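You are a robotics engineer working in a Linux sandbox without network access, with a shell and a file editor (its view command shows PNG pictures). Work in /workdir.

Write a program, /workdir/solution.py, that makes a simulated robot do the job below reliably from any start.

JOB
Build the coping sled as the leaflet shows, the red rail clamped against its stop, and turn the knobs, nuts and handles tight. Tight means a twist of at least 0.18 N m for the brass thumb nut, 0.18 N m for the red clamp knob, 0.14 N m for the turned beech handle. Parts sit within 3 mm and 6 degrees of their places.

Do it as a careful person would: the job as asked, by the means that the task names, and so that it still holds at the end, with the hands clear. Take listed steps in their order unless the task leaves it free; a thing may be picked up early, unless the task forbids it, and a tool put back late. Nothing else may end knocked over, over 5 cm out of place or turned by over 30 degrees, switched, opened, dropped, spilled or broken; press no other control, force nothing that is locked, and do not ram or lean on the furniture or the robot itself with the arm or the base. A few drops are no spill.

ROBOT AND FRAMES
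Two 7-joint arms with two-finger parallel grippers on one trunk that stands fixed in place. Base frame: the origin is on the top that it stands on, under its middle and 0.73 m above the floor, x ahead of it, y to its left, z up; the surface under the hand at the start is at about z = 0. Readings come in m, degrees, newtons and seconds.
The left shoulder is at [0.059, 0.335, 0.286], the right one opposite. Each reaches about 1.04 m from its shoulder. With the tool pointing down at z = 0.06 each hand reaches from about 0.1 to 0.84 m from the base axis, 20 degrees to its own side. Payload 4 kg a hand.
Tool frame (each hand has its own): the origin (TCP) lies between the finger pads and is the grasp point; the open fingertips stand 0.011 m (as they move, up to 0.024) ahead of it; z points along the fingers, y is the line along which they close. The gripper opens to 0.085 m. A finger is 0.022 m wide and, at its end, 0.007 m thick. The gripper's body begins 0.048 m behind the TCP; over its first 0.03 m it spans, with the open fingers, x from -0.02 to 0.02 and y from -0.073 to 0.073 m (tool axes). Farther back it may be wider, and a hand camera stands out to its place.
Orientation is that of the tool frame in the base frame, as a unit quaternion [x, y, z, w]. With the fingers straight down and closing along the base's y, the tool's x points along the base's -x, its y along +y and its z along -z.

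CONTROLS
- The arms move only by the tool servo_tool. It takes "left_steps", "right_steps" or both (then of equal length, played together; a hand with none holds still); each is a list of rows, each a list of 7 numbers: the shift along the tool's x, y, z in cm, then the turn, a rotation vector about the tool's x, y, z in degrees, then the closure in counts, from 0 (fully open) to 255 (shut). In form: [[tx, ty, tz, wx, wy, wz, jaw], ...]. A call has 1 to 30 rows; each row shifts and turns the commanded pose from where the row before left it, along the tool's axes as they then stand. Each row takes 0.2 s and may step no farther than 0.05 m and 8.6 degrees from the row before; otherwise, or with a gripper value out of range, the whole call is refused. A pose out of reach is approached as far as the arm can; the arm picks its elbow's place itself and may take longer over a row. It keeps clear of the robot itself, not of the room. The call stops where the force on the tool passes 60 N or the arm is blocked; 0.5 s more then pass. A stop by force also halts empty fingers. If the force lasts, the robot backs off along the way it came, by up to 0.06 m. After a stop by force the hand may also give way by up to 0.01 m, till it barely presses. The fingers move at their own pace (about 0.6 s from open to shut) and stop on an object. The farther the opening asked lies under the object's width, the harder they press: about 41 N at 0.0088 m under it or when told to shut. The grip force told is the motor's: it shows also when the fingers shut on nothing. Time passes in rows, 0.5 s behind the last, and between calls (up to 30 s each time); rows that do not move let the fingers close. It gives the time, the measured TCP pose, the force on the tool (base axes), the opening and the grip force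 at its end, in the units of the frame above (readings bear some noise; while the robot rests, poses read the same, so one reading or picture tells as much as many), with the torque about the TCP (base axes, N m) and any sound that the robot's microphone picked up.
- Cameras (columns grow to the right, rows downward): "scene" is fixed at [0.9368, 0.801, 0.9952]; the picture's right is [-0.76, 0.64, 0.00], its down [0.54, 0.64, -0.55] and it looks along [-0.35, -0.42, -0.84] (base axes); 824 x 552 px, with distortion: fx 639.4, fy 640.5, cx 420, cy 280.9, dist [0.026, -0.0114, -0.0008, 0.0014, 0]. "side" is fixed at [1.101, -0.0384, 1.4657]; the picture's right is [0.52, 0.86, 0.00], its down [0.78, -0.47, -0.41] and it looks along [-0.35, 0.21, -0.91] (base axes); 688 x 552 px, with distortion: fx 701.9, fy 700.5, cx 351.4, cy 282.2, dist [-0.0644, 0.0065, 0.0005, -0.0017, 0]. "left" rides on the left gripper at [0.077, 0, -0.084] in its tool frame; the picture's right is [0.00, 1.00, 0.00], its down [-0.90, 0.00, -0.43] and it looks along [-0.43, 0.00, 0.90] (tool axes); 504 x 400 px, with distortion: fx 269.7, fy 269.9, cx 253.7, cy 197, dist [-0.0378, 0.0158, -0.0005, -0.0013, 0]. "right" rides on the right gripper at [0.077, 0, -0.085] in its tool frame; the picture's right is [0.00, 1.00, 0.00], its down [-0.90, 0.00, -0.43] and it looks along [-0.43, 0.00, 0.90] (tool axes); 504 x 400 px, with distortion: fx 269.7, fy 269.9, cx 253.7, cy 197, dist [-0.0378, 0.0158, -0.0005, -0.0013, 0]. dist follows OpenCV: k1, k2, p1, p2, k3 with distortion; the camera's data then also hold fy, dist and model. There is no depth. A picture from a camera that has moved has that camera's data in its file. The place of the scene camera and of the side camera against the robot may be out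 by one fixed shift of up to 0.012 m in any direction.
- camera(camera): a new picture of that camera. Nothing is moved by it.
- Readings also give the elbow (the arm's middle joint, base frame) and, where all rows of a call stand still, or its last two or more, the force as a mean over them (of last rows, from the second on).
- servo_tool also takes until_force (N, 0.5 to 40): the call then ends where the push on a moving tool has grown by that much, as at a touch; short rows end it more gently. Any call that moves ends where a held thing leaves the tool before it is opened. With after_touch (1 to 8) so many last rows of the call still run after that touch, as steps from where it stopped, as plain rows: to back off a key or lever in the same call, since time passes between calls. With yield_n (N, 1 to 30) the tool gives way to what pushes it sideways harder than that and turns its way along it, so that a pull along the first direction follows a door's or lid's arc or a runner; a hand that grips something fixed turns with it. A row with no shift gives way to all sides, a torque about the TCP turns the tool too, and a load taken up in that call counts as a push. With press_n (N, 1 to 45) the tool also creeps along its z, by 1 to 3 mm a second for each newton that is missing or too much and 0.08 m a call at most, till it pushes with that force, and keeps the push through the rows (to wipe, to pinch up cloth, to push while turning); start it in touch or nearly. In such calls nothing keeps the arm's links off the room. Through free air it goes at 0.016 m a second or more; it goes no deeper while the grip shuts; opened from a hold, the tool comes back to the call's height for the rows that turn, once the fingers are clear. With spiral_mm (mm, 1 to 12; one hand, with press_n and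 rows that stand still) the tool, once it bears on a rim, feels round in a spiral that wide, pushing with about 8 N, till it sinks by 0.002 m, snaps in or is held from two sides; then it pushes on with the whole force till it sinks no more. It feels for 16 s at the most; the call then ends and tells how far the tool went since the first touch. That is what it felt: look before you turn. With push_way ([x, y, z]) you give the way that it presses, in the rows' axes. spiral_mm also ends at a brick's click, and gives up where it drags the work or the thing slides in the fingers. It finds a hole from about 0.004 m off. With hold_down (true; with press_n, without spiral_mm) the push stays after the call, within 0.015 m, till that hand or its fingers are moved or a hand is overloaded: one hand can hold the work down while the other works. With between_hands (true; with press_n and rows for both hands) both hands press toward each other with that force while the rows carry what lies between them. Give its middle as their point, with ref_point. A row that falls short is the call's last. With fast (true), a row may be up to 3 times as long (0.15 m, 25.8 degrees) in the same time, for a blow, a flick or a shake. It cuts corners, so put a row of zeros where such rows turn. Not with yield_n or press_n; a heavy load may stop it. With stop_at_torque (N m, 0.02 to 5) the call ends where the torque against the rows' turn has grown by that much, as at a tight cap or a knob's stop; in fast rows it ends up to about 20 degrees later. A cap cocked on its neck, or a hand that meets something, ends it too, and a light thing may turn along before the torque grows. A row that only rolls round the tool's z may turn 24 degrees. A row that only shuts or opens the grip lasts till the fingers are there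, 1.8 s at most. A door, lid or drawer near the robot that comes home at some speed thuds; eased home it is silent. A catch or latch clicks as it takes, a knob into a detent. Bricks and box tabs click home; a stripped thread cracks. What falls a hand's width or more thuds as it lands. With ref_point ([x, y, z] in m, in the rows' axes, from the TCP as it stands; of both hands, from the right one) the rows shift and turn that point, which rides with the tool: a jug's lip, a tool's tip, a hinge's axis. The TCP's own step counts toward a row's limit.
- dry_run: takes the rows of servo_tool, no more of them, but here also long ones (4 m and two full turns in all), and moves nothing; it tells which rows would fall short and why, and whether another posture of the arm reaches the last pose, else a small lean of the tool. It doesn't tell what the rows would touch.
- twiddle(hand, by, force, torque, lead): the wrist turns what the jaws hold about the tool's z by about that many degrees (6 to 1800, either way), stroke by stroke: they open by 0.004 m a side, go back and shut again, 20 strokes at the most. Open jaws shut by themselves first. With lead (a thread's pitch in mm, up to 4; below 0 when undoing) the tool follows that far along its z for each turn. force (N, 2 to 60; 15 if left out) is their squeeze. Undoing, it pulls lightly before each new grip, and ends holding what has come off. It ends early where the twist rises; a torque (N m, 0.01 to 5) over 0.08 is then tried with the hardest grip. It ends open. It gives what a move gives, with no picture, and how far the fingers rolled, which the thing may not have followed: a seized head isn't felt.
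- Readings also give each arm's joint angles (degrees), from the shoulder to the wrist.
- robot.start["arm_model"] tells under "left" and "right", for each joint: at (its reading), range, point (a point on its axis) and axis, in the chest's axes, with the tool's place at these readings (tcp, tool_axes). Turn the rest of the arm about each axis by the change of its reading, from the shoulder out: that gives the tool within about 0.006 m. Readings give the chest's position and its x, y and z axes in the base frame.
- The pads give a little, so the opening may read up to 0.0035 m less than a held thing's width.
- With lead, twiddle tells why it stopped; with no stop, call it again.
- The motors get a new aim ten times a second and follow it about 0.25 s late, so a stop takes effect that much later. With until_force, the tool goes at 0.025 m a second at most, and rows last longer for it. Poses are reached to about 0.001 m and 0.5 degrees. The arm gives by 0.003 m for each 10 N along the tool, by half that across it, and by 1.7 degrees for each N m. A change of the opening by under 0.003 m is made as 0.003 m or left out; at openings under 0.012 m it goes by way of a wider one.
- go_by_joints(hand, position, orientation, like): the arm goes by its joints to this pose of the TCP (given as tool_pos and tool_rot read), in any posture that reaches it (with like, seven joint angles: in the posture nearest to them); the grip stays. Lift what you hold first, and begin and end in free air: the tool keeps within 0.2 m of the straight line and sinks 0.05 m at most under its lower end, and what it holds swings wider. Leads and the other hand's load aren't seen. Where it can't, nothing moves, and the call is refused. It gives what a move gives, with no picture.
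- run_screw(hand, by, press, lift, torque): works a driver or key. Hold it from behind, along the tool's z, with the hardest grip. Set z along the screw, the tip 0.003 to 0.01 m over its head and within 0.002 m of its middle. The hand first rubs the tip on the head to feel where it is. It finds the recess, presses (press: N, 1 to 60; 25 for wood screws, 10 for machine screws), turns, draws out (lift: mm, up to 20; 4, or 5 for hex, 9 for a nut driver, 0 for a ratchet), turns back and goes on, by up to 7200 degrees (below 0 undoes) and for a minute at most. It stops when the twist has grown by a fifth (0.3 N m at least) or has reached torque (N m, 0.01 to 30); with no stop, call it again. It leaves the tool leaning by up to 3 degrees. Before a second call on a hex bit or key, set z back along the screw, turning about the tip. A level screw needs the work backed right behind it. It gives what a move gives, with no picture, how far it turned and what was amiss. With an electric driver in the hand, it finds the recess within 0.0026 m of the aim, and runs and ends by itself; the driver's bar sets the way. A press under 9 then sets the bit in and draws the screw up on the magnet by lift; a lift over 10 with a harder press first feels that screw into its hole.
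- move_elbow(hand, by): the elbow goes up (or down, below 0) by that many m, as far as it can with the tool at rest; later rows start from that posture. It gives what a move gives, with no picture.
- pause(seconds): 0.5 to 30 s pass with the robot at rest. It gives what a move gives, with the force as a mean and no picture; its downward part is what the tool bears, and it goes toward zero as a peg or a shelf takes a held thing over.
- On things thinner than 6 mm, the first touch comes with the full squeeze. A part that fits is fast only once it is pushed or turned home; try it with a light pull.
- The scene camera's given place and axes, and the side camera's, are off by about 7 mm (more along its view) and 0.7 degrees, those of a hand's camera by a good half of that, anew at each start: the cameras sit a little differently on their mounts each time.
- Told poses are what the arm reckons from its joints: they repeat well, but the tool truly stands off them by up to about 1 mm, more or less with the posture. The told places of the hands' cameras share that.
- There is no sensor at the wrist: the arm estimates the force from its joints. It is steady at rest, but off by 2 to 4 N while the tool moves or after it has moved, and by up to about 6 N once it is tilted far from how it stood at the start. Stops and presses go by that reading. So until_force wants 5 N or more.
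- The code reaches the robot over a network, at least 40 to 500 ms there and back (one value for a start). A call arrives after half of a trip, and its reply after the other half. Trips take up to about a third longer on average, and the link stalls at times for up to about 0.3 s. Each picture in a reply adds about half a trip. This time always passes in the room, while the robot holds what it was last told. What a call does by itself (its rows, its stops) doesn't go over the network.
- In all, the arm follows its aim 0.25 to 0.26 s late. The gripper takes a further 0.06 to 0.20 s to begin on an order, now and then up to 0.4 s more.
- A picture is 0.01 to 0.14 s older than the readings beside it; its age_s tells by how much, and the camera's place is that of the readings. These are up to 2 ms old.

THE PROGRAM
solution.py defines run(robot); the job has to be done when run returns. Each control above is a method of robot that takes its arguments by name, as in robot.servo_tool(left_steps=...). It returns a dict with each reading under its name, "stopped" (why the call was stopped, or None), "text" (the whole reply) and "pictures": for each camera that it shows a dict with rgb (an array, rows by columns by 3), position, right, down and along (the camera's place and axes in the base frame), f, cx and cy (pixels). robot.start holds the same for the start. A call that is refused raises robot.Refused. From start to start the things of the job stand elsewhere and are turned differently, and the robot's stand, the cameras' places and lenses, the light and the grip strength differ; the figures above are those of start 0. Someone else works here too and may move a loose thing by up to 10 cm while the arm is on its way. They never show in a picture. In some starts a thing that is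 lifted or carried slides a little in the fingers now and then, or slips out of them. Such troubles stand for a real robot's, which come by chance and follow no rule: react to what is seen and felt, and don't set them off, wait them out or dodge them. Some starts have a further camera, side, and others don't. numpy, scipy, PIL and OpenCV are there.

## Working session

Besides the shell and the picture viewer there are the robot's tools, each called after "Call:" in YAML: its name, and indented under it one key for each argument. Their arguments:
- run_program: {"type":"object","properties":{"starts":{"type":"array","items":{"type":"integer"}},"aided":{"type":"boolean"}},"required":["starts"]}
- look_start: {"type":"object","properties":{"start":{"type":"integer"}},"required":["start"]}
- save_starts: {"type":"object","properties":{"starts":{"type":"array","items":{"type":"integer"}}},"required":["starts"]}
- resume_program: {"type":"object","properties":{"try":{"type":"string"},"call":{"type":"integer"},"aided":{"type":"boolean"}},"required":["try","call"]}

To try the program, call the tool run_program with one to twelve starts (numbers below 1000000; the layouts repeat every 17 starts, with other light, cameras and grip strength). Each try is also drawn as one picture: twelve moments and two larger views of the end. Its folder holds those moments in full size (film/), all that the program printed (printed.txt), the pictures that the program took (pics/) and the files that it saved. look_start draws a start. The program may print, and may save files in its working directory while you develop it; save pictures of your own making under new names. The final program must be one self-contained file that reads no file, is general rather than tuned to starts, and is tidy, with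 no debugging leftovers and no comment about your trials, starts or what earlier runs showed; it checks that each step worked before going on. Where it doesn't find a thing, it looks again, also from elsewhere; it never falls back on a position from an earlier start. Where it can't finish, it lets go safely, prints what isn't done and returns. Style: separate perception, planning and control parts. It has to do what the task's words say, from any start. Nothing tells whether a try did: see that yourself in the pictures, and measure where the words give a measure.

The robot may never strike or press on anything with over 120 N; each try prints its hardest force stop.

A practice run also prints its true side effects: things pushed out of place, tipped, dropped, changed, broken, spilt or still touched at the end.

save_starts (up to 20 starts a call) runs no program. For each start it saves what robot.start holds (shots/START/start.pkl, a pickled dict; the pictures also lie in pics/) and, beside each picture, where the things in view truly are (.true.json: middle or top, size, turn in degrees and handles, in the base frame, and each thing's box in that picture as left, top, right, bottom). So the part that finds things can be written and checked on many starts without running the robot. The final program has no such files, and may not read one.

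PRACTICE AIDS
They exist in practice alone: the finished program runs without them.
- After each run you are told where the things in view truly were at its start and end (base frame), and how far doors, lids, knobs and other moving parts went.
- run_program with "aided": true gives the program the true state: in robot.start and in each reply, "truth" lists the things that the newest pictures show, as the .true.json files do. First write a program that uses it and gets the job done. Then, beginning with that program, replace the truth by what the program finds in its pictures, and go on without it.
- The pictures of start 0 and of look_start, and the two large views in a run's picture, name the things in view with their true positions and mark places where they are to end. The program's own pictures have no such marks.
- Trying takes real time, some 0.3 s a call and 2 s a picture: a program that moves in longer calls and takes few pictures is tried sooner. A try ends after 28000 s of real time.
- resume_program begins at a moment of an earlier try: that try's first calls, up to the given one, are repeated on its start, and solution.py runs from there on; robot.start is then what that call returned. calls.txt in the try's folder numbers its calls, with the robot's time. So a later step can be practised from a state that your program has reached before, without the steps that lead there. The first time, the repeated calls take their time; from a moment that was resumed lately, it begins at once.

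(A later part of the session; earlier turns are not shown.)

```bash
cd /workdir && cat src/34_plans.py src/40_arm.py dev/debug.py dev/lg.sh dev/lib.py; ls dev data runs
```

```text
def place_goal(place, base):
    kind = KINDS[place.name]
    count = 24 if kind.form == "round" else 2
    poses = stacked([(base.pose @ place.pose).turned(UP, 360 * k / count) for k in range(count)])
    return Goal(poses, place.drop * MM, place=place, base=base.pose)


def free_spots(thing, scene, relief, away):
    """A few flat, roomy spots within both the mats' span and the left arm's reach, and their costs."""
    mats = np.vstack([mat.corners for mat in scene.named("pin mat", "block mat")])
    xs = np.arange(mats[:, 0].min() + 0.03, mats[:, 0].max() - 0.05, 0.008)
    ys = np.arange(mats[:, 1].min(), mats[:, 1].max() + 0.06, 0.008)
    spots = np.array(list(itertools.product(xs, ys, [0.0])))
    spots[:, 2] = relief.height(spots)
    distance = np.linalg.norm(spots - thing.pose.t, axis=1)
    costs = sum(8 * (relief.height(spots, margin) - spots[:, 2]).clip(0, 0.03) for margin in (30, 45, 60, 90))
    costs = costs + 1.5 * distance + 3 * (0.5 - spots[:, 0]).clip(0) + 8 * (spots[:, 0] - 0.62).clip(0)
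    costs += 30 * (np.linalg.norm((spots - SHOULDERS["left"])[:, :2], axis=1) - 0.64).clip(0)
    usable = (spots[:, 2] < (MAT_TOP + 0.5) * MM) & (distance > away)
    return spots[usable], costs[usable]


def rest_goal(thing, tilt, scene, relief, away=0.0):
    """Poses in which a part can be set down at a tilt on free ground, to be taken anew."""
    kind = thing.kind
    spins = (0, 90, 180, 270) if 0 < tilt < 180 else (0,)
    turns = [turn(UP, yaw) @ turn(NORTH, tilt) @ turn(UP, spin) for yaw in range(0, 360, 30) for spin in spins]
    spots, spot_costs = free_spots(thing, scene, relief, away)
    footprint = np.vstack([kind.shape.skin, kind.shape.skin + 0.008 * unit(kind.shape.skin)])
    poses, costs, chosen = [], [], []
    for k in np.argsort(spot_costs):
        if len(chosen) < 4 and all(np.linalg.norm(spots[k] - other) > 0.04 for other in chosen):
            level = [R for R in turns if np.ptp(relief.height(spots[k] + footprint @ R.T)) < 0.0005]
            chosen += [spots[k]] * (len(level) > len(turns) / 4)
            poses += [Pose(R, spots[k] - UP * (kind.shape.corners @ R[2]).min()) for R in level]
            costs += [spot_costs[k]] * len(level)
    poses = stacked(poses)
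    if tilt == 0:
        return Goal(poses, 0.001, np.array(costs))
    from_top = Pose([turn(UP, heading(axis)) @ turn(NORTH, 225) for axis in poses.axis], poses.t)
    return Goal(poses, 0.011, costs + 2 * arm_costs("left", from_top, relief, 0))


def plan_for(thing, place, scene, limit):
    """The next move that brings a part toward its place: straight there, or to a rest from which that is easier."""
    around, with_it, kind = scene.relief(thing), scene.relief(), thing.kind
    found = None
    if not place.pitch or thing.pose.tilt < 8:
        found = best_move(thing, place_goal(place, scene.base), around, with_it, limit)
    rests = [(0, 1.5)] if thing.name != "peg" else []
    rests += [(tilt, 6.0) for tilt in {kind.lying, 90} if kind.form == "round"]
    for tilt, still_to_do in rests:
        still_to_do += thing.rests * (abs(thing.pose.tilt - tilt) < 35)
        limit = found.cost if found else limit
        if still_to_do + 0.5 < limit:
            goal = rest_goal(thing, tilt, scene, around)
            found = best_move(thing, replace(goal, costs=goal.costs + still_to_do), around, with_it, limit) or found
    return found


def plan_hold(part, place, scene):
    """The move that takes hold of a part on its thread, to screw it on from there."""
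    goal = Goal(alike(part.kind, part.pose), place=place, base=scene.base.pose)
    move = best_move(part, goal, scene.relief(part), scene.relief())
    return move and replace(move, start=move.end)


def plan_clearing(parts, scene):
    """The move that takes the nearest thing that can be taken away from around some parts."""
    def gap(thing):
        return min(part.distance(thing.pose(thing.shape.skin)).min() for part in parts)

    for thing in sorted((thing for thing in scene.loose if thing not in parts), key=gap):
        if gap(thing) < 0.05 and thing.rests < 3:
            around = scene.relief(thing)
            for tilt in (0, thing.kind.lying) if thing.name != "peg" else (thing.kind.lying,):
                move = best_move(thing, rest_goal(thing, tilt, scene, around, 0.1), around, scene.relief())
                if move:
                    return move
    return None


def plan(place, scene):
    """The best next move toward filling a place, if there is any."""
    parts, found = [part for part in scene.loose if part.name == place.name], None
    for part in parts:
        found = plan_for(part, place, scene, found.cost if found else np.inf) or found
    return found or parts and plan_clearing(parts, scene)


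def looks_at(spot, hand):
    """Upright tool poses from which a hand's camera sees a spot from different sides."""
    spot = np.r_[np.clip(spot[0], 0.46, 0.66), spot[1], 0]
    poses = [pointing_down(spot + turn(UP, yaw) @ (aside, 0, 0.17), yaw)
             for yaw, aside in ((90, 0.04), (0, 0.01), (-90, 0.04), (180, -0.03))]
    return [pose for pose in poses if Posture(hand, pose).strain() < 0.95 and pose.t[0] > BENCH_AREA[0][0] + 0.1]


# ======================================================================================================================
# Control
# ======================================================================================================================

SQUEEZE = 0.012  # how far under a part's width the jaws are told to close
LEAN = 0.0045  # so much of the arm's give presses with some 9 N, which keeps the loose base from turning along
SEATED, TIGHT = 0.3, 0.5  # N m: the rise that stops a stroke, and a twist beyond any doubt
DOUBT = 0.1  # N m: how far one reading of the twist is commonly off
STILL = np.zeros(6)


def along(shift):
    return np.array([0, 0, shift, 0, 0, 0])


def rolling(degrees, shift=0.0):
    """Steps that roll the tool about its axis while it advances."""
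    count = max(int(np.ceil(abs(degrees) / 23.9)), 1)
    return [np.array([0, 0, shift, 0, 0, degrees]) / count] * count


class Mishap(Exception):
    """Something isn't as the plan took it to be; the spot tells where to look."""

    def __init__(self, what, spot):
        super().__init__(what)
        self.spot = spot


class Arm:
    """One arm with its hand and its camera. Its poses are given in the frame that the scene is known in."""

    def __init__(self, robot, hand):
        self.robot, self.hand, self.reply = robot, hand, robot.start
        self.mount = None
        self.correction = Pose()  # from the pose that the arm tells to where its last picture showed it to be
        self.opening = FULL_OPENING
        self.load = None  # the part that it holds, with its pose in the tool's frame
        self.parked = False
        self.view = None  # its latest

    def reading(self, name):
        return np.array(self.reply[f"{self.hand}_{name}"], float)

    @property
    def told(self):
        return Pose(Rotation.from_quat(self.reading("tool_rot")).as_matrix(), self.reading("tool_pos"))

    @property
    def pose(self):
        return self.correction @ self.told

    @property
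    def width(self):
        return float(self.reading("width"))

    @property
    def roll(self):
        return self.reading("joint angles")[6] * (1 if self.hand == "left" else -1)

    @property
    def twist(self):
        """The torque against turning a part in, while the tool points down."""
        return self.reading("torque")[2]

    def look(self):
        picture = self.robot.camera(camera=self.hand)["pictures"][self.hand]
        self.mount = self.mount or Mount(self.told.inverse() @ camera_pose(picture))
        self.view = View(picture, self.mount, round(self.width, 4), self.load)
        return self.view

    def stand_by(self, view):
        """Takes over where a view that was just fitted shows the tool to be."""
        self.correction = view.tool @ self.told.inverse()

    def play(self, steps, openings=None, **options):
        """Plays steps (shift in metres, turn in degrees), each with its opening; tells whether they were stopped."""
        jaws = 255 * (1 - np.array(openings or [self.opening] * len(steps)) / FULL_OPENING)
        sums = np.cumsum([STILL, *steps], axis=0) * np.repeat([100, 1], 3)  # rounded as sums, so that nothing adds up
        rows = [[*step.tolist(), int(np.clip(round(jaw), 0, 255))]
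                for step, jaw in zip(np.diff(sums.round(2), axis=0), jaws)]
        for first in range(0, len(rows), 30):
            self.reply = self.robot.servo_tool(**{f"{self.hand}_steps": rows[first:first + 30]}, **options)
            if self.load and self.width < self.opening + SQUEEZE / 3:
                name, self.load, self.opening = self.load.name, None, self.width + 0.008
                raise Mishap(f"the {name} slipped out", self.pose.t)
            if self.reply["stopped"]:
                return True
        return False

    def follow(self, path, **options):
        """Goes through the poses, a row or more to each, and comes to rest."""
        steps, here = [], self.pose
        for k in range(len(path.t)):
            leg = sweep(here, path[k], shift=0.049)
            for j in range(len(leg.t)):
                step, here = here.inverse() @ leg[j], leg[j]
                steps.append(np.r_[step.t, Rotation.from_matrix(step.R).as_rotvec(degrees=True)])
        return self.play(steps + [STILL], **options)

    def glide(self, target):
        return self.follow(sweep(self.pose, target, shift=0.03))

    def settle(self, target, within=0.0003):
        """Moves to a pose close by and corrects what the joints' friction leaves."""
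        for _ in range(3):
            miss = target.step_from(self.pose)
            if np.linalg.norm(miss[3:]) < within and np.linalg.norm(miss[:3]) < 8 * within:
                break
            self.glide(target)

    def feel(self, target, force, gently=False):
        """Goes straight down to a pose unless something is in the way; gives the height that is left."""
        for _ in range(3):
            before, start = self.reading("contact_force"), self.pose
            path = sweep(start, target, shift=0.002 if gently else 0.005 if start.t[2] - target.t[2] < 0.13 else 0.01)
            stopped = self.follow(path, until_force=force)
            moved = np.linalg.norm(self.pose.t - start.t)
            if not stopped or moved < 0.001 or np.linalg.norm(self.reading("contact_force") - before) > force / 2:
                break
        return self.pose.t[2] - target.t[2]

    def rise(self, by):
        self.glide(self.pose.shifted(by * UP))

    def open(self, opening):
        self.load, self.opening = None, min(opening, FULL_OPENING)
        self.play([STILL])

    def shut_on(self, width):
        """Grips; tells whether something of this width is between the pads."""
        self.opening = max(width - SQUEEZE, 0)
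        self.play([STILL] * 2)
        return -0.004 < self.width - width < 0.0028

    def lift_elbow(self, within=0.12):
        """Brings the elbow back over the arm after rolls have swung it aside."""
        if np.linalg.norm(self.reading("elbow") - Posture(self.hand, self.pose).elbow) > within:
            with contextlib.suppress(self.robot.Refused):
                self.reply = self.robot.move_elbow(hand=self.hand, by=0.3)

    def stroke(self, degrees, pitch):
        """Leans on the held part and rolls it along its thread; tells whether a rising torque stopped that."""
        return self.play([along(LEAN), *rolling(degrees, pitch * degrees / 360)], stop_at_torque=SEATED)

    def regrip(self, rise, degrees, width):
        """Lets go of a part on its thread, rolls back and grips it again."""
        steps = [along(-rise), STILL, *rolling(-degrees), STILL, STILL]
        self.play(steps, [width + 0.012] * (len(steps) - 1) + [self.opening])

    def tighten(self, idle):
        """Leans on the held part and turns it on in small steps; tells whether it resisted as a tight part does.
        Idle is the twist that the arm tells without a load. Where the pads slip, many small readings add up."""
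        self.play([along(LEAN)])
        evidence = 0.0
        twists = []  #DEBUG
        for _ in range(12):
            self.play(rolling(4))
            evidence += self.twist - idle - DOUBT
            twists.append(self.twist - idle)  #DEBUG
            if self.twist - idle > TIGHT or abs(evidence) > 7 * DOUBT:
                dbg('   twists', np.round(twists, 2), 'idle', round(idle, 2), self.reading("contact_force"))  #DEBUG
                return self.twist - idle > TIGHT or evidence > 0
        dbg('   NOT TIGHT twists', np.round(twists, 2), 'idle', round(idle, 2), self.reading("contact_force"))  #DEBUG
        return False
# appended to the dev build only
import pickle, os, json, sys, time
CFG=json.load(open('/workdir/dev/cfg.json'))
_ALL=list(LEAFLET)
if CFG.get('only'): LEAFLET[:]=[_ALL[k] for k in CFG['only']]
_T0=time.time(); _LOG=open('log.txt','w'); _N=[0]; _JOB=[None]
def dbg(*a,level=1):
    msg=' '.join(str(x) for x in a)
    _LOG.write(msg+'\n'); _LOG.flush()
    if level<=CFG.get('print',0): print(msg,flush=True)
def _clock(job): return max(a.reply['clock'] for a in job.arms.values())
def _overlay(view,things,others,scale=2):
    im=cv2.resize(np.clip(view.smooth,0,255).astype(np.uint8),None,fx=scale,fy=scale,interpolation=cv2.INTER_CUBIC)
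    for t in things:
        e=find_edges(t,view,[o for o in others if o is not t] if not getattr(t,'_held',0) else [],2)
        uv=(view.project(e.points)+0.5)*scale-0.5
        good=e.clearness*np.exp(-e.offsets**2/2)
        for (u,v),g in zip(uv,good): cv2.circle(im,(int(round(u*8)),int(round(v*8))),8,(0,255,0) if g>0.4 else (255,0,255),-1,cv2.LINE_AA,3)
    return im
def dbg_views(tag,views,things,others=None):
    for v in views:
        _N[0]+=1
        cv2.imwrite(f'v{_N[0]:03d}_{tag}.jpg',_overlay(v,things,things if others is None else others)[...,::-1],[1,85])
def _d(a,b,R=np.eye(3)):
    s=a.step_from(b); return f'{(s[3:]*1000).round(1)} {np.degrees(s[:3]).round(1)}'
def dbg_watch(scene,arm,view,part,before):
    msg=f'   w{_N[0]+1:03d} base {scene.base.score:.2f} {_d(scene.base.pose,before[0])} slack {((view.tool.t-arm.told.t)*1000).round(1)}'
    things=[scene.base]
    if part: msg+=f' | {part.name} {part.score:.2f} {_d(part.pose,before[1])}'; things.append(part)
    if arm.load:
        msg+=f' | held {arm.load.score:.2f} {_d(arm.load.pose,before[2])}'; l=view.load; l._held=1; things.append(l)
    dbg(msg,level=2); dbg_views('watch',[view],things,scene.things)
def dbg_move(job,m):
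    tk=m.start@m.grip; en=m.end@m.grip
    dbg(f'  t={_clock(job):.0f} move {m.part.name} {m.part.pose.t.round(3)} tilt {m.part.pose.tilt:.0f} sc {m.part.score:.2f} {m.hand} c{m.cost:.1f} tilts {180-tk.tilt:.0f}/{180-en.tilt:.0f} w{m.width*1000:.0f} gaps {m.take_gap*1000:.0f}/{m.leave_gap*1000:.0f} drop {m.drop*1000:.0f} -> {"place" if m.goal.place else "rest %.0f %s"%(m.end.tilt,m.end.t.round(3))}')
_P=lambda p:None if p is None else (p.R,p.t)
_U=lambda p:None if p is None else Pose(*p)
def dbg_step(job,place):
    k=_ALL.index(place)
    if k>=CFG.get('stop',99): return False
    st=dict(k=k,things=[(t.name,_P(t.pose),t.score,_P(t.on_base),t.rests,[_ALL.index(t.place)] if t.place else []) for t in job.scene.things],
        arms={h:(_P(a.mount.told),_P(a.mount.error),a.mount.cast,_P(a.correction),a.opening,a.parked) for h,a in job.arms.items()},clock=_clock(job))
    pickle.dump(st,open(f'state{k:02d}.pkl','wb'))
    dbg(f'STEP {k} {place.name} clock {_clock(job)} real {time.time()-_T0:.0f} cpu {time.process_time():.0f}')
    return True
def dbg_resume(job):
    _JOB[0]=job
    r=job.arms['left'].robot.start
    if r['clock']<1: return False
    import glob
    best=None
    for f in glob.glob(f"/workdir/runs/{CFG.get('resume','*')}/state*.pkl"):
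        st=pickle.load(open(f,'rb'))
        if st['clock']<r['clock']+0.3 and (best is None or st['clock']>best['clock']): best=st
    dbg('resume at',r['clock'],'from state',best['k'],best['clock'],level=0)
    for n,p,sc,ob,rests,pl in best['things']:
        t=Thing(n,KINDS[n].shape,_U(p),sc,_U(ob),_ALL[pl[0]] if pl else None,rests); job.scene.things.append(t)
    for h,(told,err,cast,cor,op,parked) in best['arms'].items():
        a=job.arms[h]; a.mount=Mount(_U(told),_U(err),cast); a.correction=_U(cor); a.opening=op; a.parked=parked
    return True
_STD=('clock','left_','right_','chest','left joints allow','right joints allow')
class _Spy:
    def __init__(s,r): s._r=r; s.start=r.start; s.Refused=r.Refused
    def __getattr__(s,n):
        f=getattr(s._r,n)
        def g(**k):
            r=f(**k)
            if n!='camera':
                x=[l for l in r['text'].splitlines() if l.strip() and not l.startswith(_STD)]
                x=[l for l in x if not l.startswith('Done')]
                if x: dbg('   >>',' | '.join(x)[:260],level=2)
            return r
        return g
_run=run
def run(robot):
    robot=_Spy(robot)
    if CFG.get('exp'):
        job=Job(robot); dbg_resume(job); g=dict(globals()); g.update(job=job,robot=robot); exec(open(CFG['exp']).read(),g)
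    else: _run(robot)

def dbg_after_screw(job,move):
    if not CFG.get('undo'): return
    arm=job.arms[move.hand]; w=move.width; lobed=move.part.name=='knob'
    def tz(n=4):
        v=[arm.twist]
        for k in range(n-1): arm.play([STILL]); v.append(arm.twist)
        return np.mean(v)
    def steps(tag,deg,n):
        out=[];z=[]
        for k in range(n):
            arm.play(rolling(deg)); out.append(tz()); z.append(arm.pose.t[2])
        dbg('  ',tag,np.round(out,2),'F',arm.reading('contact_force'),'w',arm.width,'dz',round((z[-1]-z[0])*1000,1),'j7',arm.roll,level=0)
    op=arm.opening; load=arm.load; arm.load=None
    dbg(move.part.name,level=0)
    arm.opening=w+0.012; arm.play([STILL]*2)
    if arm.roll>0: arm.play(rolling(-60))
    z0=job.seat(replace(move)).t[2] if False else None
    v=[]
    for k in range(8): arm.play([STILL]); v.append(arm.twist)
    dbg('   rest',np.round(v,2),level=0)
    steps('free fwd',4,6); steps('free back',-4,6)
    arm.opening=op; arm.play([STILL]*3); arm.play([along(LEAN)])
    if move.part.name=='nut': steps('slip fwd',4,14)
    arm.play([along(0.004)])
    steps('undo',-2,14); steps('loose back',-4,4); steps('redo',4,14)
    arm.play([along(-0.004-LEAN)])
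    arm.opening=w+0.012; arm.play([STILL]*2)
    r=arm.robot.twiddle(hand=arm.hand,by=90,torque=0.25,lead=move.goal.place.pitch); arm.reply=r
    dbg('   twiddle',[l for l in r['text'].splitlines() if not l.startswith(_STD)],level=0)
    arm.opening=op; arm.play([STILL]*3); arm.load=load


def dbg_final(scene,views,built):
    dbg_views('final',views,scene.things)
    for p in built:
        s=scene.seen_again(p,views)
        dbg('   final',p.name,'kept',np.round(p.place.misses(p.on_base),1),'seen',s and (round(s.score,2),np.round(p.place.misses(scene.on_base(s)),1)))

_survey=Job.survey; _learn=Scene.learn
def _s(job,attempt):
    if not job.scene.things and dbg_resume(job): return None
    return _survey(job,attempt)
Job.survey=_s
Scene.learn=lambda scene,views: True if views is None else _learn(scene,views)
#!/bin/bash
# lg.sh run from to [grep -v pattern]
awk "/STEP $2 /,/STEP $3 /" /workdir/runs/$1/log.txt | sed 's/left joints allow[^]]*\]//; s/right joints allow[^]]*\]//' | grep -v '^   >> *$' | grep -v "^   stop:\|changed by as much\|torque grew${4:+\\|$4}" | cut -c1-${W:-175}
import glob as _g
for _f in sorted(_g.glob('/workdir/src/*.py')):
    exec(compile(open(_f).read(),_f,'exec'))
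data:
close6.pkl
det0.pkl
det1.pkl
det10.pkl
det11.pkl
det12.pkl
det13.pkl
det14.pkl
det15.pkl
det16.pkl
det2.pkl
det3.pkl
det4.pkl
det5.pkl
det6.pkl
det7.pkl
det8.pkl
det9.pkl
scene0.pkl
scene1.pkl
scene10.pkl
scene11.pkl
scene12.pkl
scene13.pkl
scene14.pkl
scene15.pkl
scene16.pkl
scene2.pkl
scene3.pkl
scene4.pkl
scene5.pkl
scene6.pkl
scene7.pkl
scene8.pkl
scene9.pkl
src_ctx4_start
state0.pkl
state1.pkl
state10.pkl
state11.pkl
state12.pkl
state13.pkl
state14.pkl
state15.pkl
state16.pkl
state2.pkl
state3.pkl
state4.pkl
state5.pkl
state6.pkl
state7.pkl
state8.pkl
state9.pkl
survey0.pkl
survey1.pkl
survey10.pkl
survey11.pkl
survey12.pkl
survey13.pkl
survey14.pkl
survey15.pkl
survey16.pkl
survey2.pkl
survey3.pkl
survey4.pkl
survey5.pkl
survey6.pkl
survey7.pkl
survey8.pkl
survey9.pkl

dev:
__pycache__
add.py
basic.py
cfg.json
debug.py
dims.json
dims.py
draw.py
e1.py
exp.py
lg.sh
lib.py
mont.py
ortho.py
p1.py
pshapes.py
t1.py
t10.py
t2.py
t3.py
t4.py
t5.py
t6.py
t7.py
t8.py
t9.py
viz.py

runs:
002_start0
003_start0
004_start0
004_start1
004_start2
004_start3
004_start4
004_start5
005_start10
005_start11
005_start12
005_start13
005_start14
005_start15
005_start16
005_start6
005_start7
005_start8
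005_start9
006_start6
007_start0
008_start0
009_start0
010_start0
011_start0
011_start2
012_start0
013_start0
013_start2
013_start3
013_start4
014_start0
014_start2
014_start3
014_start4
015_start2
015_start4
016_start1
016_start2
016_start3
016_start4
```

```bash
cd /workdir && cp -r src data/src_ctx5_start && W=190 dev/lg.sh 016_start2 13 14 "fly\|aim" | head -50; echo ------; W=190 dev/lg.sh 016_start3 13 14 "fly\|aim" | head -60; echo -----; W=190 dev/lg.sh 016_start4 13 14 "fly" | head -30
```

```text
STEP 13 visor clock 787.5 real 1738 cpu 72
  t=788 move visor [ 0.547 -0.239  0.023] tilt 0 sc 0.78 right c0.3 tilts 0/0 w48 gaps 8/4 drop 0 -> place
   w063 base 0.67 [ 0.  0. -0.] [-0. -0. -0.] slack [-0.1 -1.   0. ] | visor 0.71 [-0.3 -0.3 -0. ] [-0.3 -0.  -0.1]
   gripped w 48.0/47.7 F 24.8 off [-0.2 -0.4  0.1]
   w064 base 0.25 [0.3 0.2 0. ] [ 0.   0.  -0.1] slack [-0.1 -0.8 -0. ] | held 0.65 [-0.  -0.  -0.1] [ 0.  -0.2  0.1]
   looked round [0.548 0.171 0.   ] missing {}
   w066 base 0.24 [ 0.4 -0.2 -0. ] [ 0.   0.  -0.1] slack [-0.5 -1.  -0.1] | held 0.62 [ 0.  -0.  -0.1] [0. 0. 0.]
   w067 base 0.24 [ 0.  0. -0.] [-0. -0.  0.] slack [ 0.1 -0.8 -0.1] | held 0.57 [ 0. -0.  0.] [0.  0.2 0.1]
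   w068 base 0.24 [0. 0. 0.] [0. 0. 0.] slack [ 0.2 -0.9 -0.1] | visor 0.69 [-0.1  0.2 -0. ] [-0.1 -0.  -0.1]
  t=828 move visor [ 0.547 -0.239  0.023] tilt 0 sc 0.69 right c0.3 tilts 0/0 w48 gaps 8/4 drop 0 -> place
   w069 base 0.24 [0. 0. 0.] [0. 0. 0.] slack [ 0.1 -1.1 -0.1] | visor 0.69 [-0.2  0.1 -0. ] [-0.  -0.2 -0. ]
   gripped w 48.0/47.7 F 24.7 off [0.3 0.6 0.5]
   w070 base 0.28 [-0.1  0.3  0. ] [-0.  0. -0.] slack [-0.5 -1.1 -0.3] | held 0.67 [-0. -0. -0.] [ 0.  -0.1 -0.1]
   looked round [0.548 0.17  0.   ] missing {}
   w072 base 0.27 [ 0.4  0.  -0. ] [ 0.   0.  -0.1] slack [-0.3 -0.9 -0. ] | held 0.66 [-0. -0. -0.] [ 0. -0. -0.]
   w073 base 0.27 [ 0.  0. -0.] [-0. -0.  0.] slack [-0.  -0.9  0.1] | held 0.56 [ 0.  -0.   0.1] [0.  0.1 0. ]
   w074 base 0.27 [0. 0. 0.] [0. 0. 0.] slack [-0.2 -0.9  0. ] | visor 0.69 [ 0.4 -0.1 -0. ] [-0.1 -0.2 -0.1]
  t=863 move visor [ 0.547 -0.239  0.023] tilt 0 sc 0.69 right c0.3 tilts 0/0 w48 gaps 8/4 drop 0 -> place
   w075 base 0.27 [0. 0. 0.] [0. 0. 0.] slack [-0.1 -1.   0.1] | visor 0.68 [-0.2 -0.1 -0. ] [-0.2 -0.3  0. ]
   gripped w 48.0/47.7 F 24.9 off [0.4 0.2 0.1]
   w076 base 0.24 [-0.2  0.1  0. ] [0. 0. 0.] slack [-0.4 -0.8 -0. ] | held 0.67 [-0.  -0.1 -0.7] [ 0.  -0.1 -0.4]
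   looked round [0.548 0.17  0.   ] missing {}
   w078 base 0.23 [ 0.7  0.2 -0. ] [ 0.   0.  -0.1] slack [-0.3 -0.7  0.1] | held 0.67 [0. 0. 0.] [-0.  -0.1 -0. ]
   w079 base 0.23 [ 0.  0. -0.] [-0. -0.  0.] slack [ 0.2 -0.8 -0.1] | held 0.56 [-0.  -0.   0.1] [-0.  0.  0.]
   w080 base 0.23 [0. 0. 0.] [0. 0. 0.] slack [ 0.1 -0.6 -0.1] | visor 0.70 [ 0.2  0.3 -0. ] [-0.1 -0.2 -0.6]
  t=897 move visor [ 0.547 -0.239  0.023] tilt 0 sc 0.70 right c0.3 tilts 0/0 w48 gaps 8/4 drop 0 -> place
   w081 base 0.23 [0. 0. 0.] [0. 0. 0.] slack [ 0.1 -0.7  0.1] | visor 0.68 [-0.2 -0.1 -0. ] [-0.1 -0.2 -0. ]
   gripped w 48.0/47.7 F 24.5 off [-0.3 -0.3  0.1]
   w082 base 0.26 [-0.3 -0.  -0. ] [-0.  0. -0.] slack [-0.3 -1.1  0.1] | held 0.65 [ 0.  -0.1 -0.1] [ 0.   0.2 -0.1]
   looked round [ 0.548  0.17  -0.   ] missing {}
   w084 base 0.24 [ 0.5  0.3 -0. ] [ 0.   0.  -0.1] slack [-0.3 -0.6  0.3] | held 0.66 [-0.  -0.  -0.1] [ 0. -0. -0.]
   w085 base 0.24 [ 0.  0. -0.] [-0. -0.  0.] slack [ 0.3 -0.7  0.1] | held 0.58 [ 0. -0.  0.] [0.  0.1 0. ]
   w086 base 0.24 [0. 0. 0.] [0. 0. 0.] slack [ 0.4 -0.9 -0.1] | visor 0.69 [ 0.   0.7 -0. ] [-0.1 -0.2 -0.2]
  t=933 move visor [ 0.548 -0.238  0.022] tilt 0 sc 0.69 right c0.3 tilts 0/0 w48 gaps 8/4 drop 0 -> place
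   w087 base 0.24 [0. 0. 0.] [0. 0. 0.] slack [ 0.1 -1.  -0. ] | visor 0.69 [-0.1  0.1 -0. ] [-0.2 -0.1  0. ]
   gripped w 48.0/47.7 F 24.6 off [-0.5  0.4 -0.7]
   w088 base 0.22 [-0.9  0.1 -0. ] [-0.  0. -0.] slack [-0.7 -0.6  0.3] | held 0.63 [-0.  -0.  -0.1] [ 0.   0.3 -0.2]
   looked round [ 0.547  0.171 -0.   ] missing {}
   w090 base 0.19 [0.3 1.  0. ] [ 0.   0.  -0.1] slack [-0.2 -0.8  0.5] | held 0.67 [ 0.   0.  -0.1] [ 0.  -0.1 -0. ]
   w091 base 0.19 [ 0.  0. -0.] [-0. -0. -0.] slack [ 0.1 -1.  -0. ] | held 0.55 [-0. -0.  0.] [0.  0.1 0. ]
   w092 base 0.19 [0. 0. 0.] [0. 0. 0.] slack [ 0.  -1.   0.1] | visor 0.69 [-0.3  0.7 -0. ] [-0.1 -0.3  0.1]
  t=967 move visor [ 0.547 -0.237  0.022] tilt 0 sc 0.69 right c0.3 tilts 0/0 w48 gaps 8/4 drop 0 -> place
   w093 base 0.19 [0. 0. 0.] [0. 0. 0.] slack [-0.2 -0.7  0.1] | visor 0.70 [ 0.1  0.  -0. ] [-0.1 -0.1 -0. ]
   gripped w 48.0/47.7 F 24.8 off [ 0.2 -0.5 -0.3]
   w094 base 0.25 [-0.4 -0.4  0. ] [0.  0.  0.1] slack [-0.3 -1.   0. ] | held 0.57 [ 0.  -0.  -0.1] [0.  0.1 0.1]
   looked round [0.548 0.17  0.   ] missing {}
   w096 base 0.27 [ 0.4  0.1 -0. ] [ 0.   0.  -0.1] slack [-0.4 -0.7 -0.1] | held 0.62 [-0.   0.  -0.1] [ 0.  -0.1 -0. ]
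   w097 base 0.27 [ 0.  0. -0.] [-0. -0. -0.] slack [ 0.2 -1.  -0.1] | held 0.56 [ 0. -0. -0.] [0.  0.1 0. ]
   w098 base 0.27 [0. 0. 0.] [0. 0. 0.] slack [ 0.2 -0.9  0.1] | visor 0.68 [-0.3 -0.1 -0. ] [-0.2 -0.2  0.3]
  t=1002 move visor [ 0.547 -0.237  0.022] tilt 0 sc 0.68 right c0.3 tilts 0/0 w48 gaps 8/4 drop 0 -> place
------
STEP 13 visor clock 938.7 real 2002 cpu 85
  t=939 move visor [ 0.569 -0.244  0.022] tilt 0 sc 0.79 left c2.0 tilts 30/30 w48 gaps 8/4 drop 0 -> place
   w072 base 0.74 [ 0.  0. -0.] [0. 0. 0.] slack [-0.5  0.4 -0.4] | visor 0.69 [ 1.   0.6 -0. ] [ 0.1  0.1 -0.1]
   gripped w 47.9/47.7 F 38.7 off [ 0.  -0.1  0.3]
   w073 base 0.16 [-1.1 -0.2  0. ] [-0.  0.  0.] slack [-0.2 -1.   0.5] | held 0.67 [-0.3 -0.1 -0.2] [ 0.   0.3 -0.1]
   looked round [0.569 0.19  0.   ] missing {}
   w077 base 0.21 [-1.5 -0.4 -0. ] [ 0.  -0.   0.1] slack [ 0.1 -1.5  0.5] | held 0.68 [-0.1 -0.  -0. ] [ 0. -0.  0.]
   w078 base 0.21 [ 0.  0. -0.] [ 0. -0.  0.] slack [-0.9  0.3 -0.8] | held 0.77 [ 0. -0. -0.] [ 0.  -0.1 -0. ]
   w079 base 0.21 [0. 0. 0.] [-0.  0. -0.] slack [-0.9 -0.  -0.2] | visor 0.65 [ 0.9 -1.   0. ] [0.1 0.1 0.4]
  t=1001 move visor [ 0.57  -0.245  0.022] tilt 0 sc 0.65 left c2.0 tilts 30/30 w48 gaps 8/4 drop 0 -> place
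   w080 base 0.21 [0. 0. 0.] [-0.  0. -0.] slack [-1.  -0.  -0.4] | visor 0.63 [ 0.5  0.1 -0. ] [ 0.1  0.3 -0. ]
   gripped w 47.9/47.7 F 38.5 off [0.  0.4 0.7]
   w081 base 0.18 [-0.4 -0.1 -0. ] [-0. -0.  0.] slack [ 0.  -1.2  0.1] | held 0.63 [-0.3  0.  -0.2] [0.  0.4 0. ]
   looked round [ 0.568  0.19  -0.   ] missing {}
   w085 base 0.20 [-1.5 -0.6 -0. ] [ 0.  -0.   0.2] slack [ 0.1 -0.9  0.3] | held 0.67 [-0.  0. -0.] [-0. -0.  0.]
   w086 base 0.20 [ 0.  0. -0.] [ 0. -0.  0.] slack [-1.1  0.3 -0.8] | held 0.79 [ 2.6 -0.   3. ] [ 0.  -0.6  0.1]
   w087 base 0.20 [0. 0. 0.] [-0.  0. -0.] slack [-0.6  0.2  0. ] | visor 0.62 [ 1.1 -0.7  0. ] [-0.   0.   0.1]
  t=1060 move visor [ 0.571 -0.245  0.022] tilt 0 sc 0.62 left c2.0 tilts 30/30 w48 gaps 8/4 drop 0 -> place
   w088 base 0.20 [0. 0. 0.] [-0.  0. -0.] slack [-0.8  0.4 -0.4] | visor 0.62 [ 0.7  0.1 -0. ] [0.1 0.1 0.1]
   gripped w 47.9/47.7 F 38.7 off [-0.2 -0.3 -0.1]
   w089 base 0.19 [-0.3 -0.   0. ] [-0.  0.  0.] slack [-0.1 -1.   0.7] | held 0.66 [-0.3  0.  -0.2] [ 0.1 -0.   0.3]
   looked round [0.568 0.19  0.   ] missing {}
   w093 base 0.20 [-1.2 -0.5 -0. ] [ 0.  -0.   0.2] slack [-0.2 -1.   0.7] | held 0.67 [-0. -0. -0.] [0. 0. 0.]
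   w094 base 0.20 [ 0.  0. -0.] [ 0. -0. -0.] slack [-1.   0.1 -0. ] | held 0.76 [ 0.1 -0.   0. ] [ 0.  -0.1 -0. ]
   w095 base 0.20 [0. 0. 0.] [-0.  0. -0.] slack [-0.6  0.2 -0.2] | visor 0.60 [ 0.4 -0.6  0. ] [-0.   0.2  0.1]
  t=1120 move visor [ 0.571 -0.246  0.022] tilt 0 sc 0.60 left c2.0 tilts 30/30 w48 gaps 8/4 drop 0 -> place
   w096 base 0.20 [0. 0. 0.] [-0.  0. -0.] slack [-0.8  0.2 -0.4] | visor 0.59 [ 0.1  0.  -0. ] [0.2 0.4 0. ]
   gripped w 47.9/47.7 F 38.1 off [-0.2 -0.5 -0.4]
   w097 base 0.17 [-0.4 -0.2  0. ] [-0.   0.   0.1] slack [-0.  -1.2  0.5] | held 0.62 [-0.3 -0.  -0.2] [-0.  -0.2 -0.1]
   looked round [0.569 0.19  0.   ] missing {}
   w101 base 0.20 [-1.5 -0.4 -0. ] [ 0.  -0.   0.1] slack [-0.3 -0.8  0.4] | held 0.67 [-0. -0. -0.] [ 0. -0.  0.]
   w102 base 0.20 [ 0.  0. -0.] [ 0. -0. -0.] slack [-0.7  0.   0.1] | held 0.75 [ 0.1 -0.   0. ] [ 0.  -0.1 -0. ]
   w103 base 0.20 [0. 0. 0.] [-0.  0. -0.] slack [-0.9  0.  -0.1] | visor 0.60 [ 0.2  0.2 -0. ] [ 0.   0.4 -0.1]
  t=1179 move visor [ 0.572 -0.246  0.022] tilt 0 sc 0.60 left c2.0 tilts 30/30 w48 gaps 8/4 drop 0 -> place
   w104 base 0.20 [0. 0. 0.] [-0.  0. -0.] slack [-0.6 -0.  -0.4] | visor 0.63 [-0.1 -0.2 -0. ] [0.1 0.5 0. ]
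   gripped w 47.9/47.7 F 39.1 off [0.2 0.4 0.4]
   w105 base 0.20 [-0.1 -0.3 -0. ] [-0.  -0.   0.1] slack [-0.1 -1.3  0.5] | held 0.61 [-0.3 -0.  -0.2] [ 0.  -0.1  0.1]
   looked round [ 0.568  0.19  -0.   ] missing {}
   w109 base 0.21 [-1.8 -0.4 -0. ] [ 0.  -0.   0.1] slack [-0.2 -1.   0.2] | held 0.70 [2.2 0.  4.4] [-0.  -0.7  0.1]
   w110 base 0.21 [ 0.  0. -0.] [ 0. -0.  0.] slack [-0.4  0.1  0.2] | held 0.77 [ 0.1 -0.   0. ] [ 0. -0. -0.]
   w111 base 0.21 [0. 0. 0.] [-0.  0. -0.] slack [-1.1 -0.3 -0.2] | visor 0.60 [ 0.3 -0.7  0. ] [ 0.   0.1 -0. ]
  t=1238 move visor [ 0.572 -0.246  0.022] tilt 0 sc 0.60 left c2.0 tilts 30/30 w48 gaps 8/4 drop 0 -> place
   w112 base 0.21 [0. 0. 0.] [-0.  0. -0.] slack [-0.6  0.1 -0.6] | visor 0.62 [0.2 0.1 0. ] [ 0.   0.2 -0. ]
   gripped w 47.9/47.7 F 39.3 off [0.  0.1 0.5]
   w113 base 0.21 [-0.3 -0.1 -0. ] [-0.  -0.   0.1] slack [-0.1 -1.1  0.4] | held 0.67 [-0.1  0.  -0.1] [0.1 0.  0.4]
   looked round [ 0.568  0.19  -0.   ] missing {}
   w117 base 0.19 [-1.3 -0.6 -0. ] [ 0.  -0.   0.2] slack [ 0.  -1.2 -0.1] | held 0.66 [-0. -0. -0.] [0. 0. 0.]
   >> stopped in row 19 (left hand): the held thing left the tool; the commanded pose is now the measured one
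   MISHAP the visor slipped out
   looked round [ 0.571 -0.193  0.139] missing {}
  t=1302 move visor [ 0.571 -0.153  0.012] tilt 0 sc 0.80 right c2.8 tilts 0/0 w48 gaps 8/4 drop 0 -> rest 0 [0.545 0.025 0.004]
   w121 base 0.19 [0. 0. 0.] [-0. -0. -0.] slack [-0.1 -0.5  0.1] | visor 0.81 [-0.  -0.1  0. ] [-0.   0.2 -0. ]
   gripped w 47.9/47.7 F 38.2 off [0.1 0.1 0.8]
   w122 base 0.72 [ 0.3 -0.2  0. ] [ 0.   0.  -0.1] slack [-0.7 -1.1 -0.5] | held 0.66 [ 0.  -0.  -0.1] [ 0.  -0.2  0. ]
   w123 base 0.71 [-0.1  0.3  0. ] [-0.  0. -0.] slack [-0.9 -0.9 -0.1] | visor 0.77 [ 0.3  1.  -0. ] [ 0.1 -0.1  0.1]
  t=1338 move visor [0.545 0.026 0.004] tilt 0 sc 0.77 left c0.6 tilts 0/0 w48 gaps 8/4 drop 0 -> place
   w124 base 0.72 [0.8 0.5 0. ] [0. 0. 0.] slack [-0.2 -0.7  0.5] | visor 0.77 [0.8 0.3 0. ] [ 0.2 -0.2 -0. ]
   gripped w 47.9/47.7 F 38.8 off [0.2 0.7 0.1]
   w125 base 0.21 [-0.9 -1.  -0. ] [-0. -0. -0.] slack [-0.6 -1.5  0.6] | held 0.63 [ 0.  -0.  -0.1] [0.  0.1 0.1]
   looked round [0.569 0.189 0.   ] missing {}
-----
STEP 13 visor clock 691.4 real 1539 cpu 66
  t=691 move visor [ 0.545 -0.216  0.022] tilt 0 sc 0.75 right c0.3 tilts 0/0 w48 gaps 8/4 drop 0 -> place
   w053 base 0.63 [0. 0. 0.] [ 0. -0.  0.] slack [-0.4 -0.9 -0.3] | visor 0.70 [-0.5 -0.5 -0. ] [-0.  -0.1 -0.4]
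   gripped w 48.0/47.7 F 44.0 off [ 0.4 -0.5  0.2]
   w054 base 0.33 [0.6 0.6 0. ] [-0.  -0.   0.2] slack [ 0.4 -0.1 -0.4] | held 0.54 [ 0.  -0.1 -0.1] [ 0.   0.5 -0.1]
   looked round [0.491 0.174 0.   ] missing {}
   w058 base 0.36 [ 0.6 -0.1 -0. ] [-0. -0. -0.] slack [ 0.3 -0.1 -0.3] | held 0.57 [-0. -0. -0.] [ 0. -0.  0.]
   w059 base 0.36 [ 0.  0. -0.] [ 0.  0. -0.] slack [-0.4 -0.8 -0.2] | held 0.48 [-0.  0.  0.] [-0.  -0.1  0. ]
   w060 base 0.36 [0. 0. 0.] [-0.  0. -0.] slack [-0.5 -0.8 -0.2] | visor 0.71 [-0.   0.4 -0. ] [-0.  -0.3 -0.1]
  t=744 move visor [ 0.545 -0.215  0.022] tilt 0 sc 0.71 right c0.3 tilts 0/0 w48 gaps 8/4 drop 0 -> place
   w061 base 0.36 [0. 0. 0.] [-0.  0. -0.] slack [-0.5 -0.9 -0.3] | visor 0.71 [ 0. -0. -0.] [-0.  -0.3 -0. ]
   gripped w 48.0/47.7 F 43.9 off [ 0.1 -0.4 -0.5]
   w062 base 0.43 [0.1 0.3 0. ] [-0. -0. -0.] slack [ 0.2 -0.1 -0.2] | held 0.57 [-0.  -0.1 -0.1] [ 0.   0.4 -0.1]
   w063 base 0.19 [ 0.  -0.5 -0. ] [0. 0. 0.] slack [ 0.1  0.1 -0.1] | held 0.58 [-0.  -0.  -0.1] [ 0. -0. -0.]
   aim miss [ 0.64 -0.07] [ 0.2  -0.07 -0.04]
   in: above 0.1 (depth -1.0 travel 21.4) side [0.3 0.6] F [-3.3 -2.4  0.6]
   w064 base 0.58 [-0.4  0.8  0. ] [-0.   0.  -0.1] slack [-0.   0.1 -0.4] | visor 0.71 [-0.5  0.7 -0.1] [-0.2 -0.   0. ]
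   left visor seen True 0.71 caught False misses [0.5 0.  0.1]
STEP 14 washer clock 773.2 real 1712 cpu 71
```

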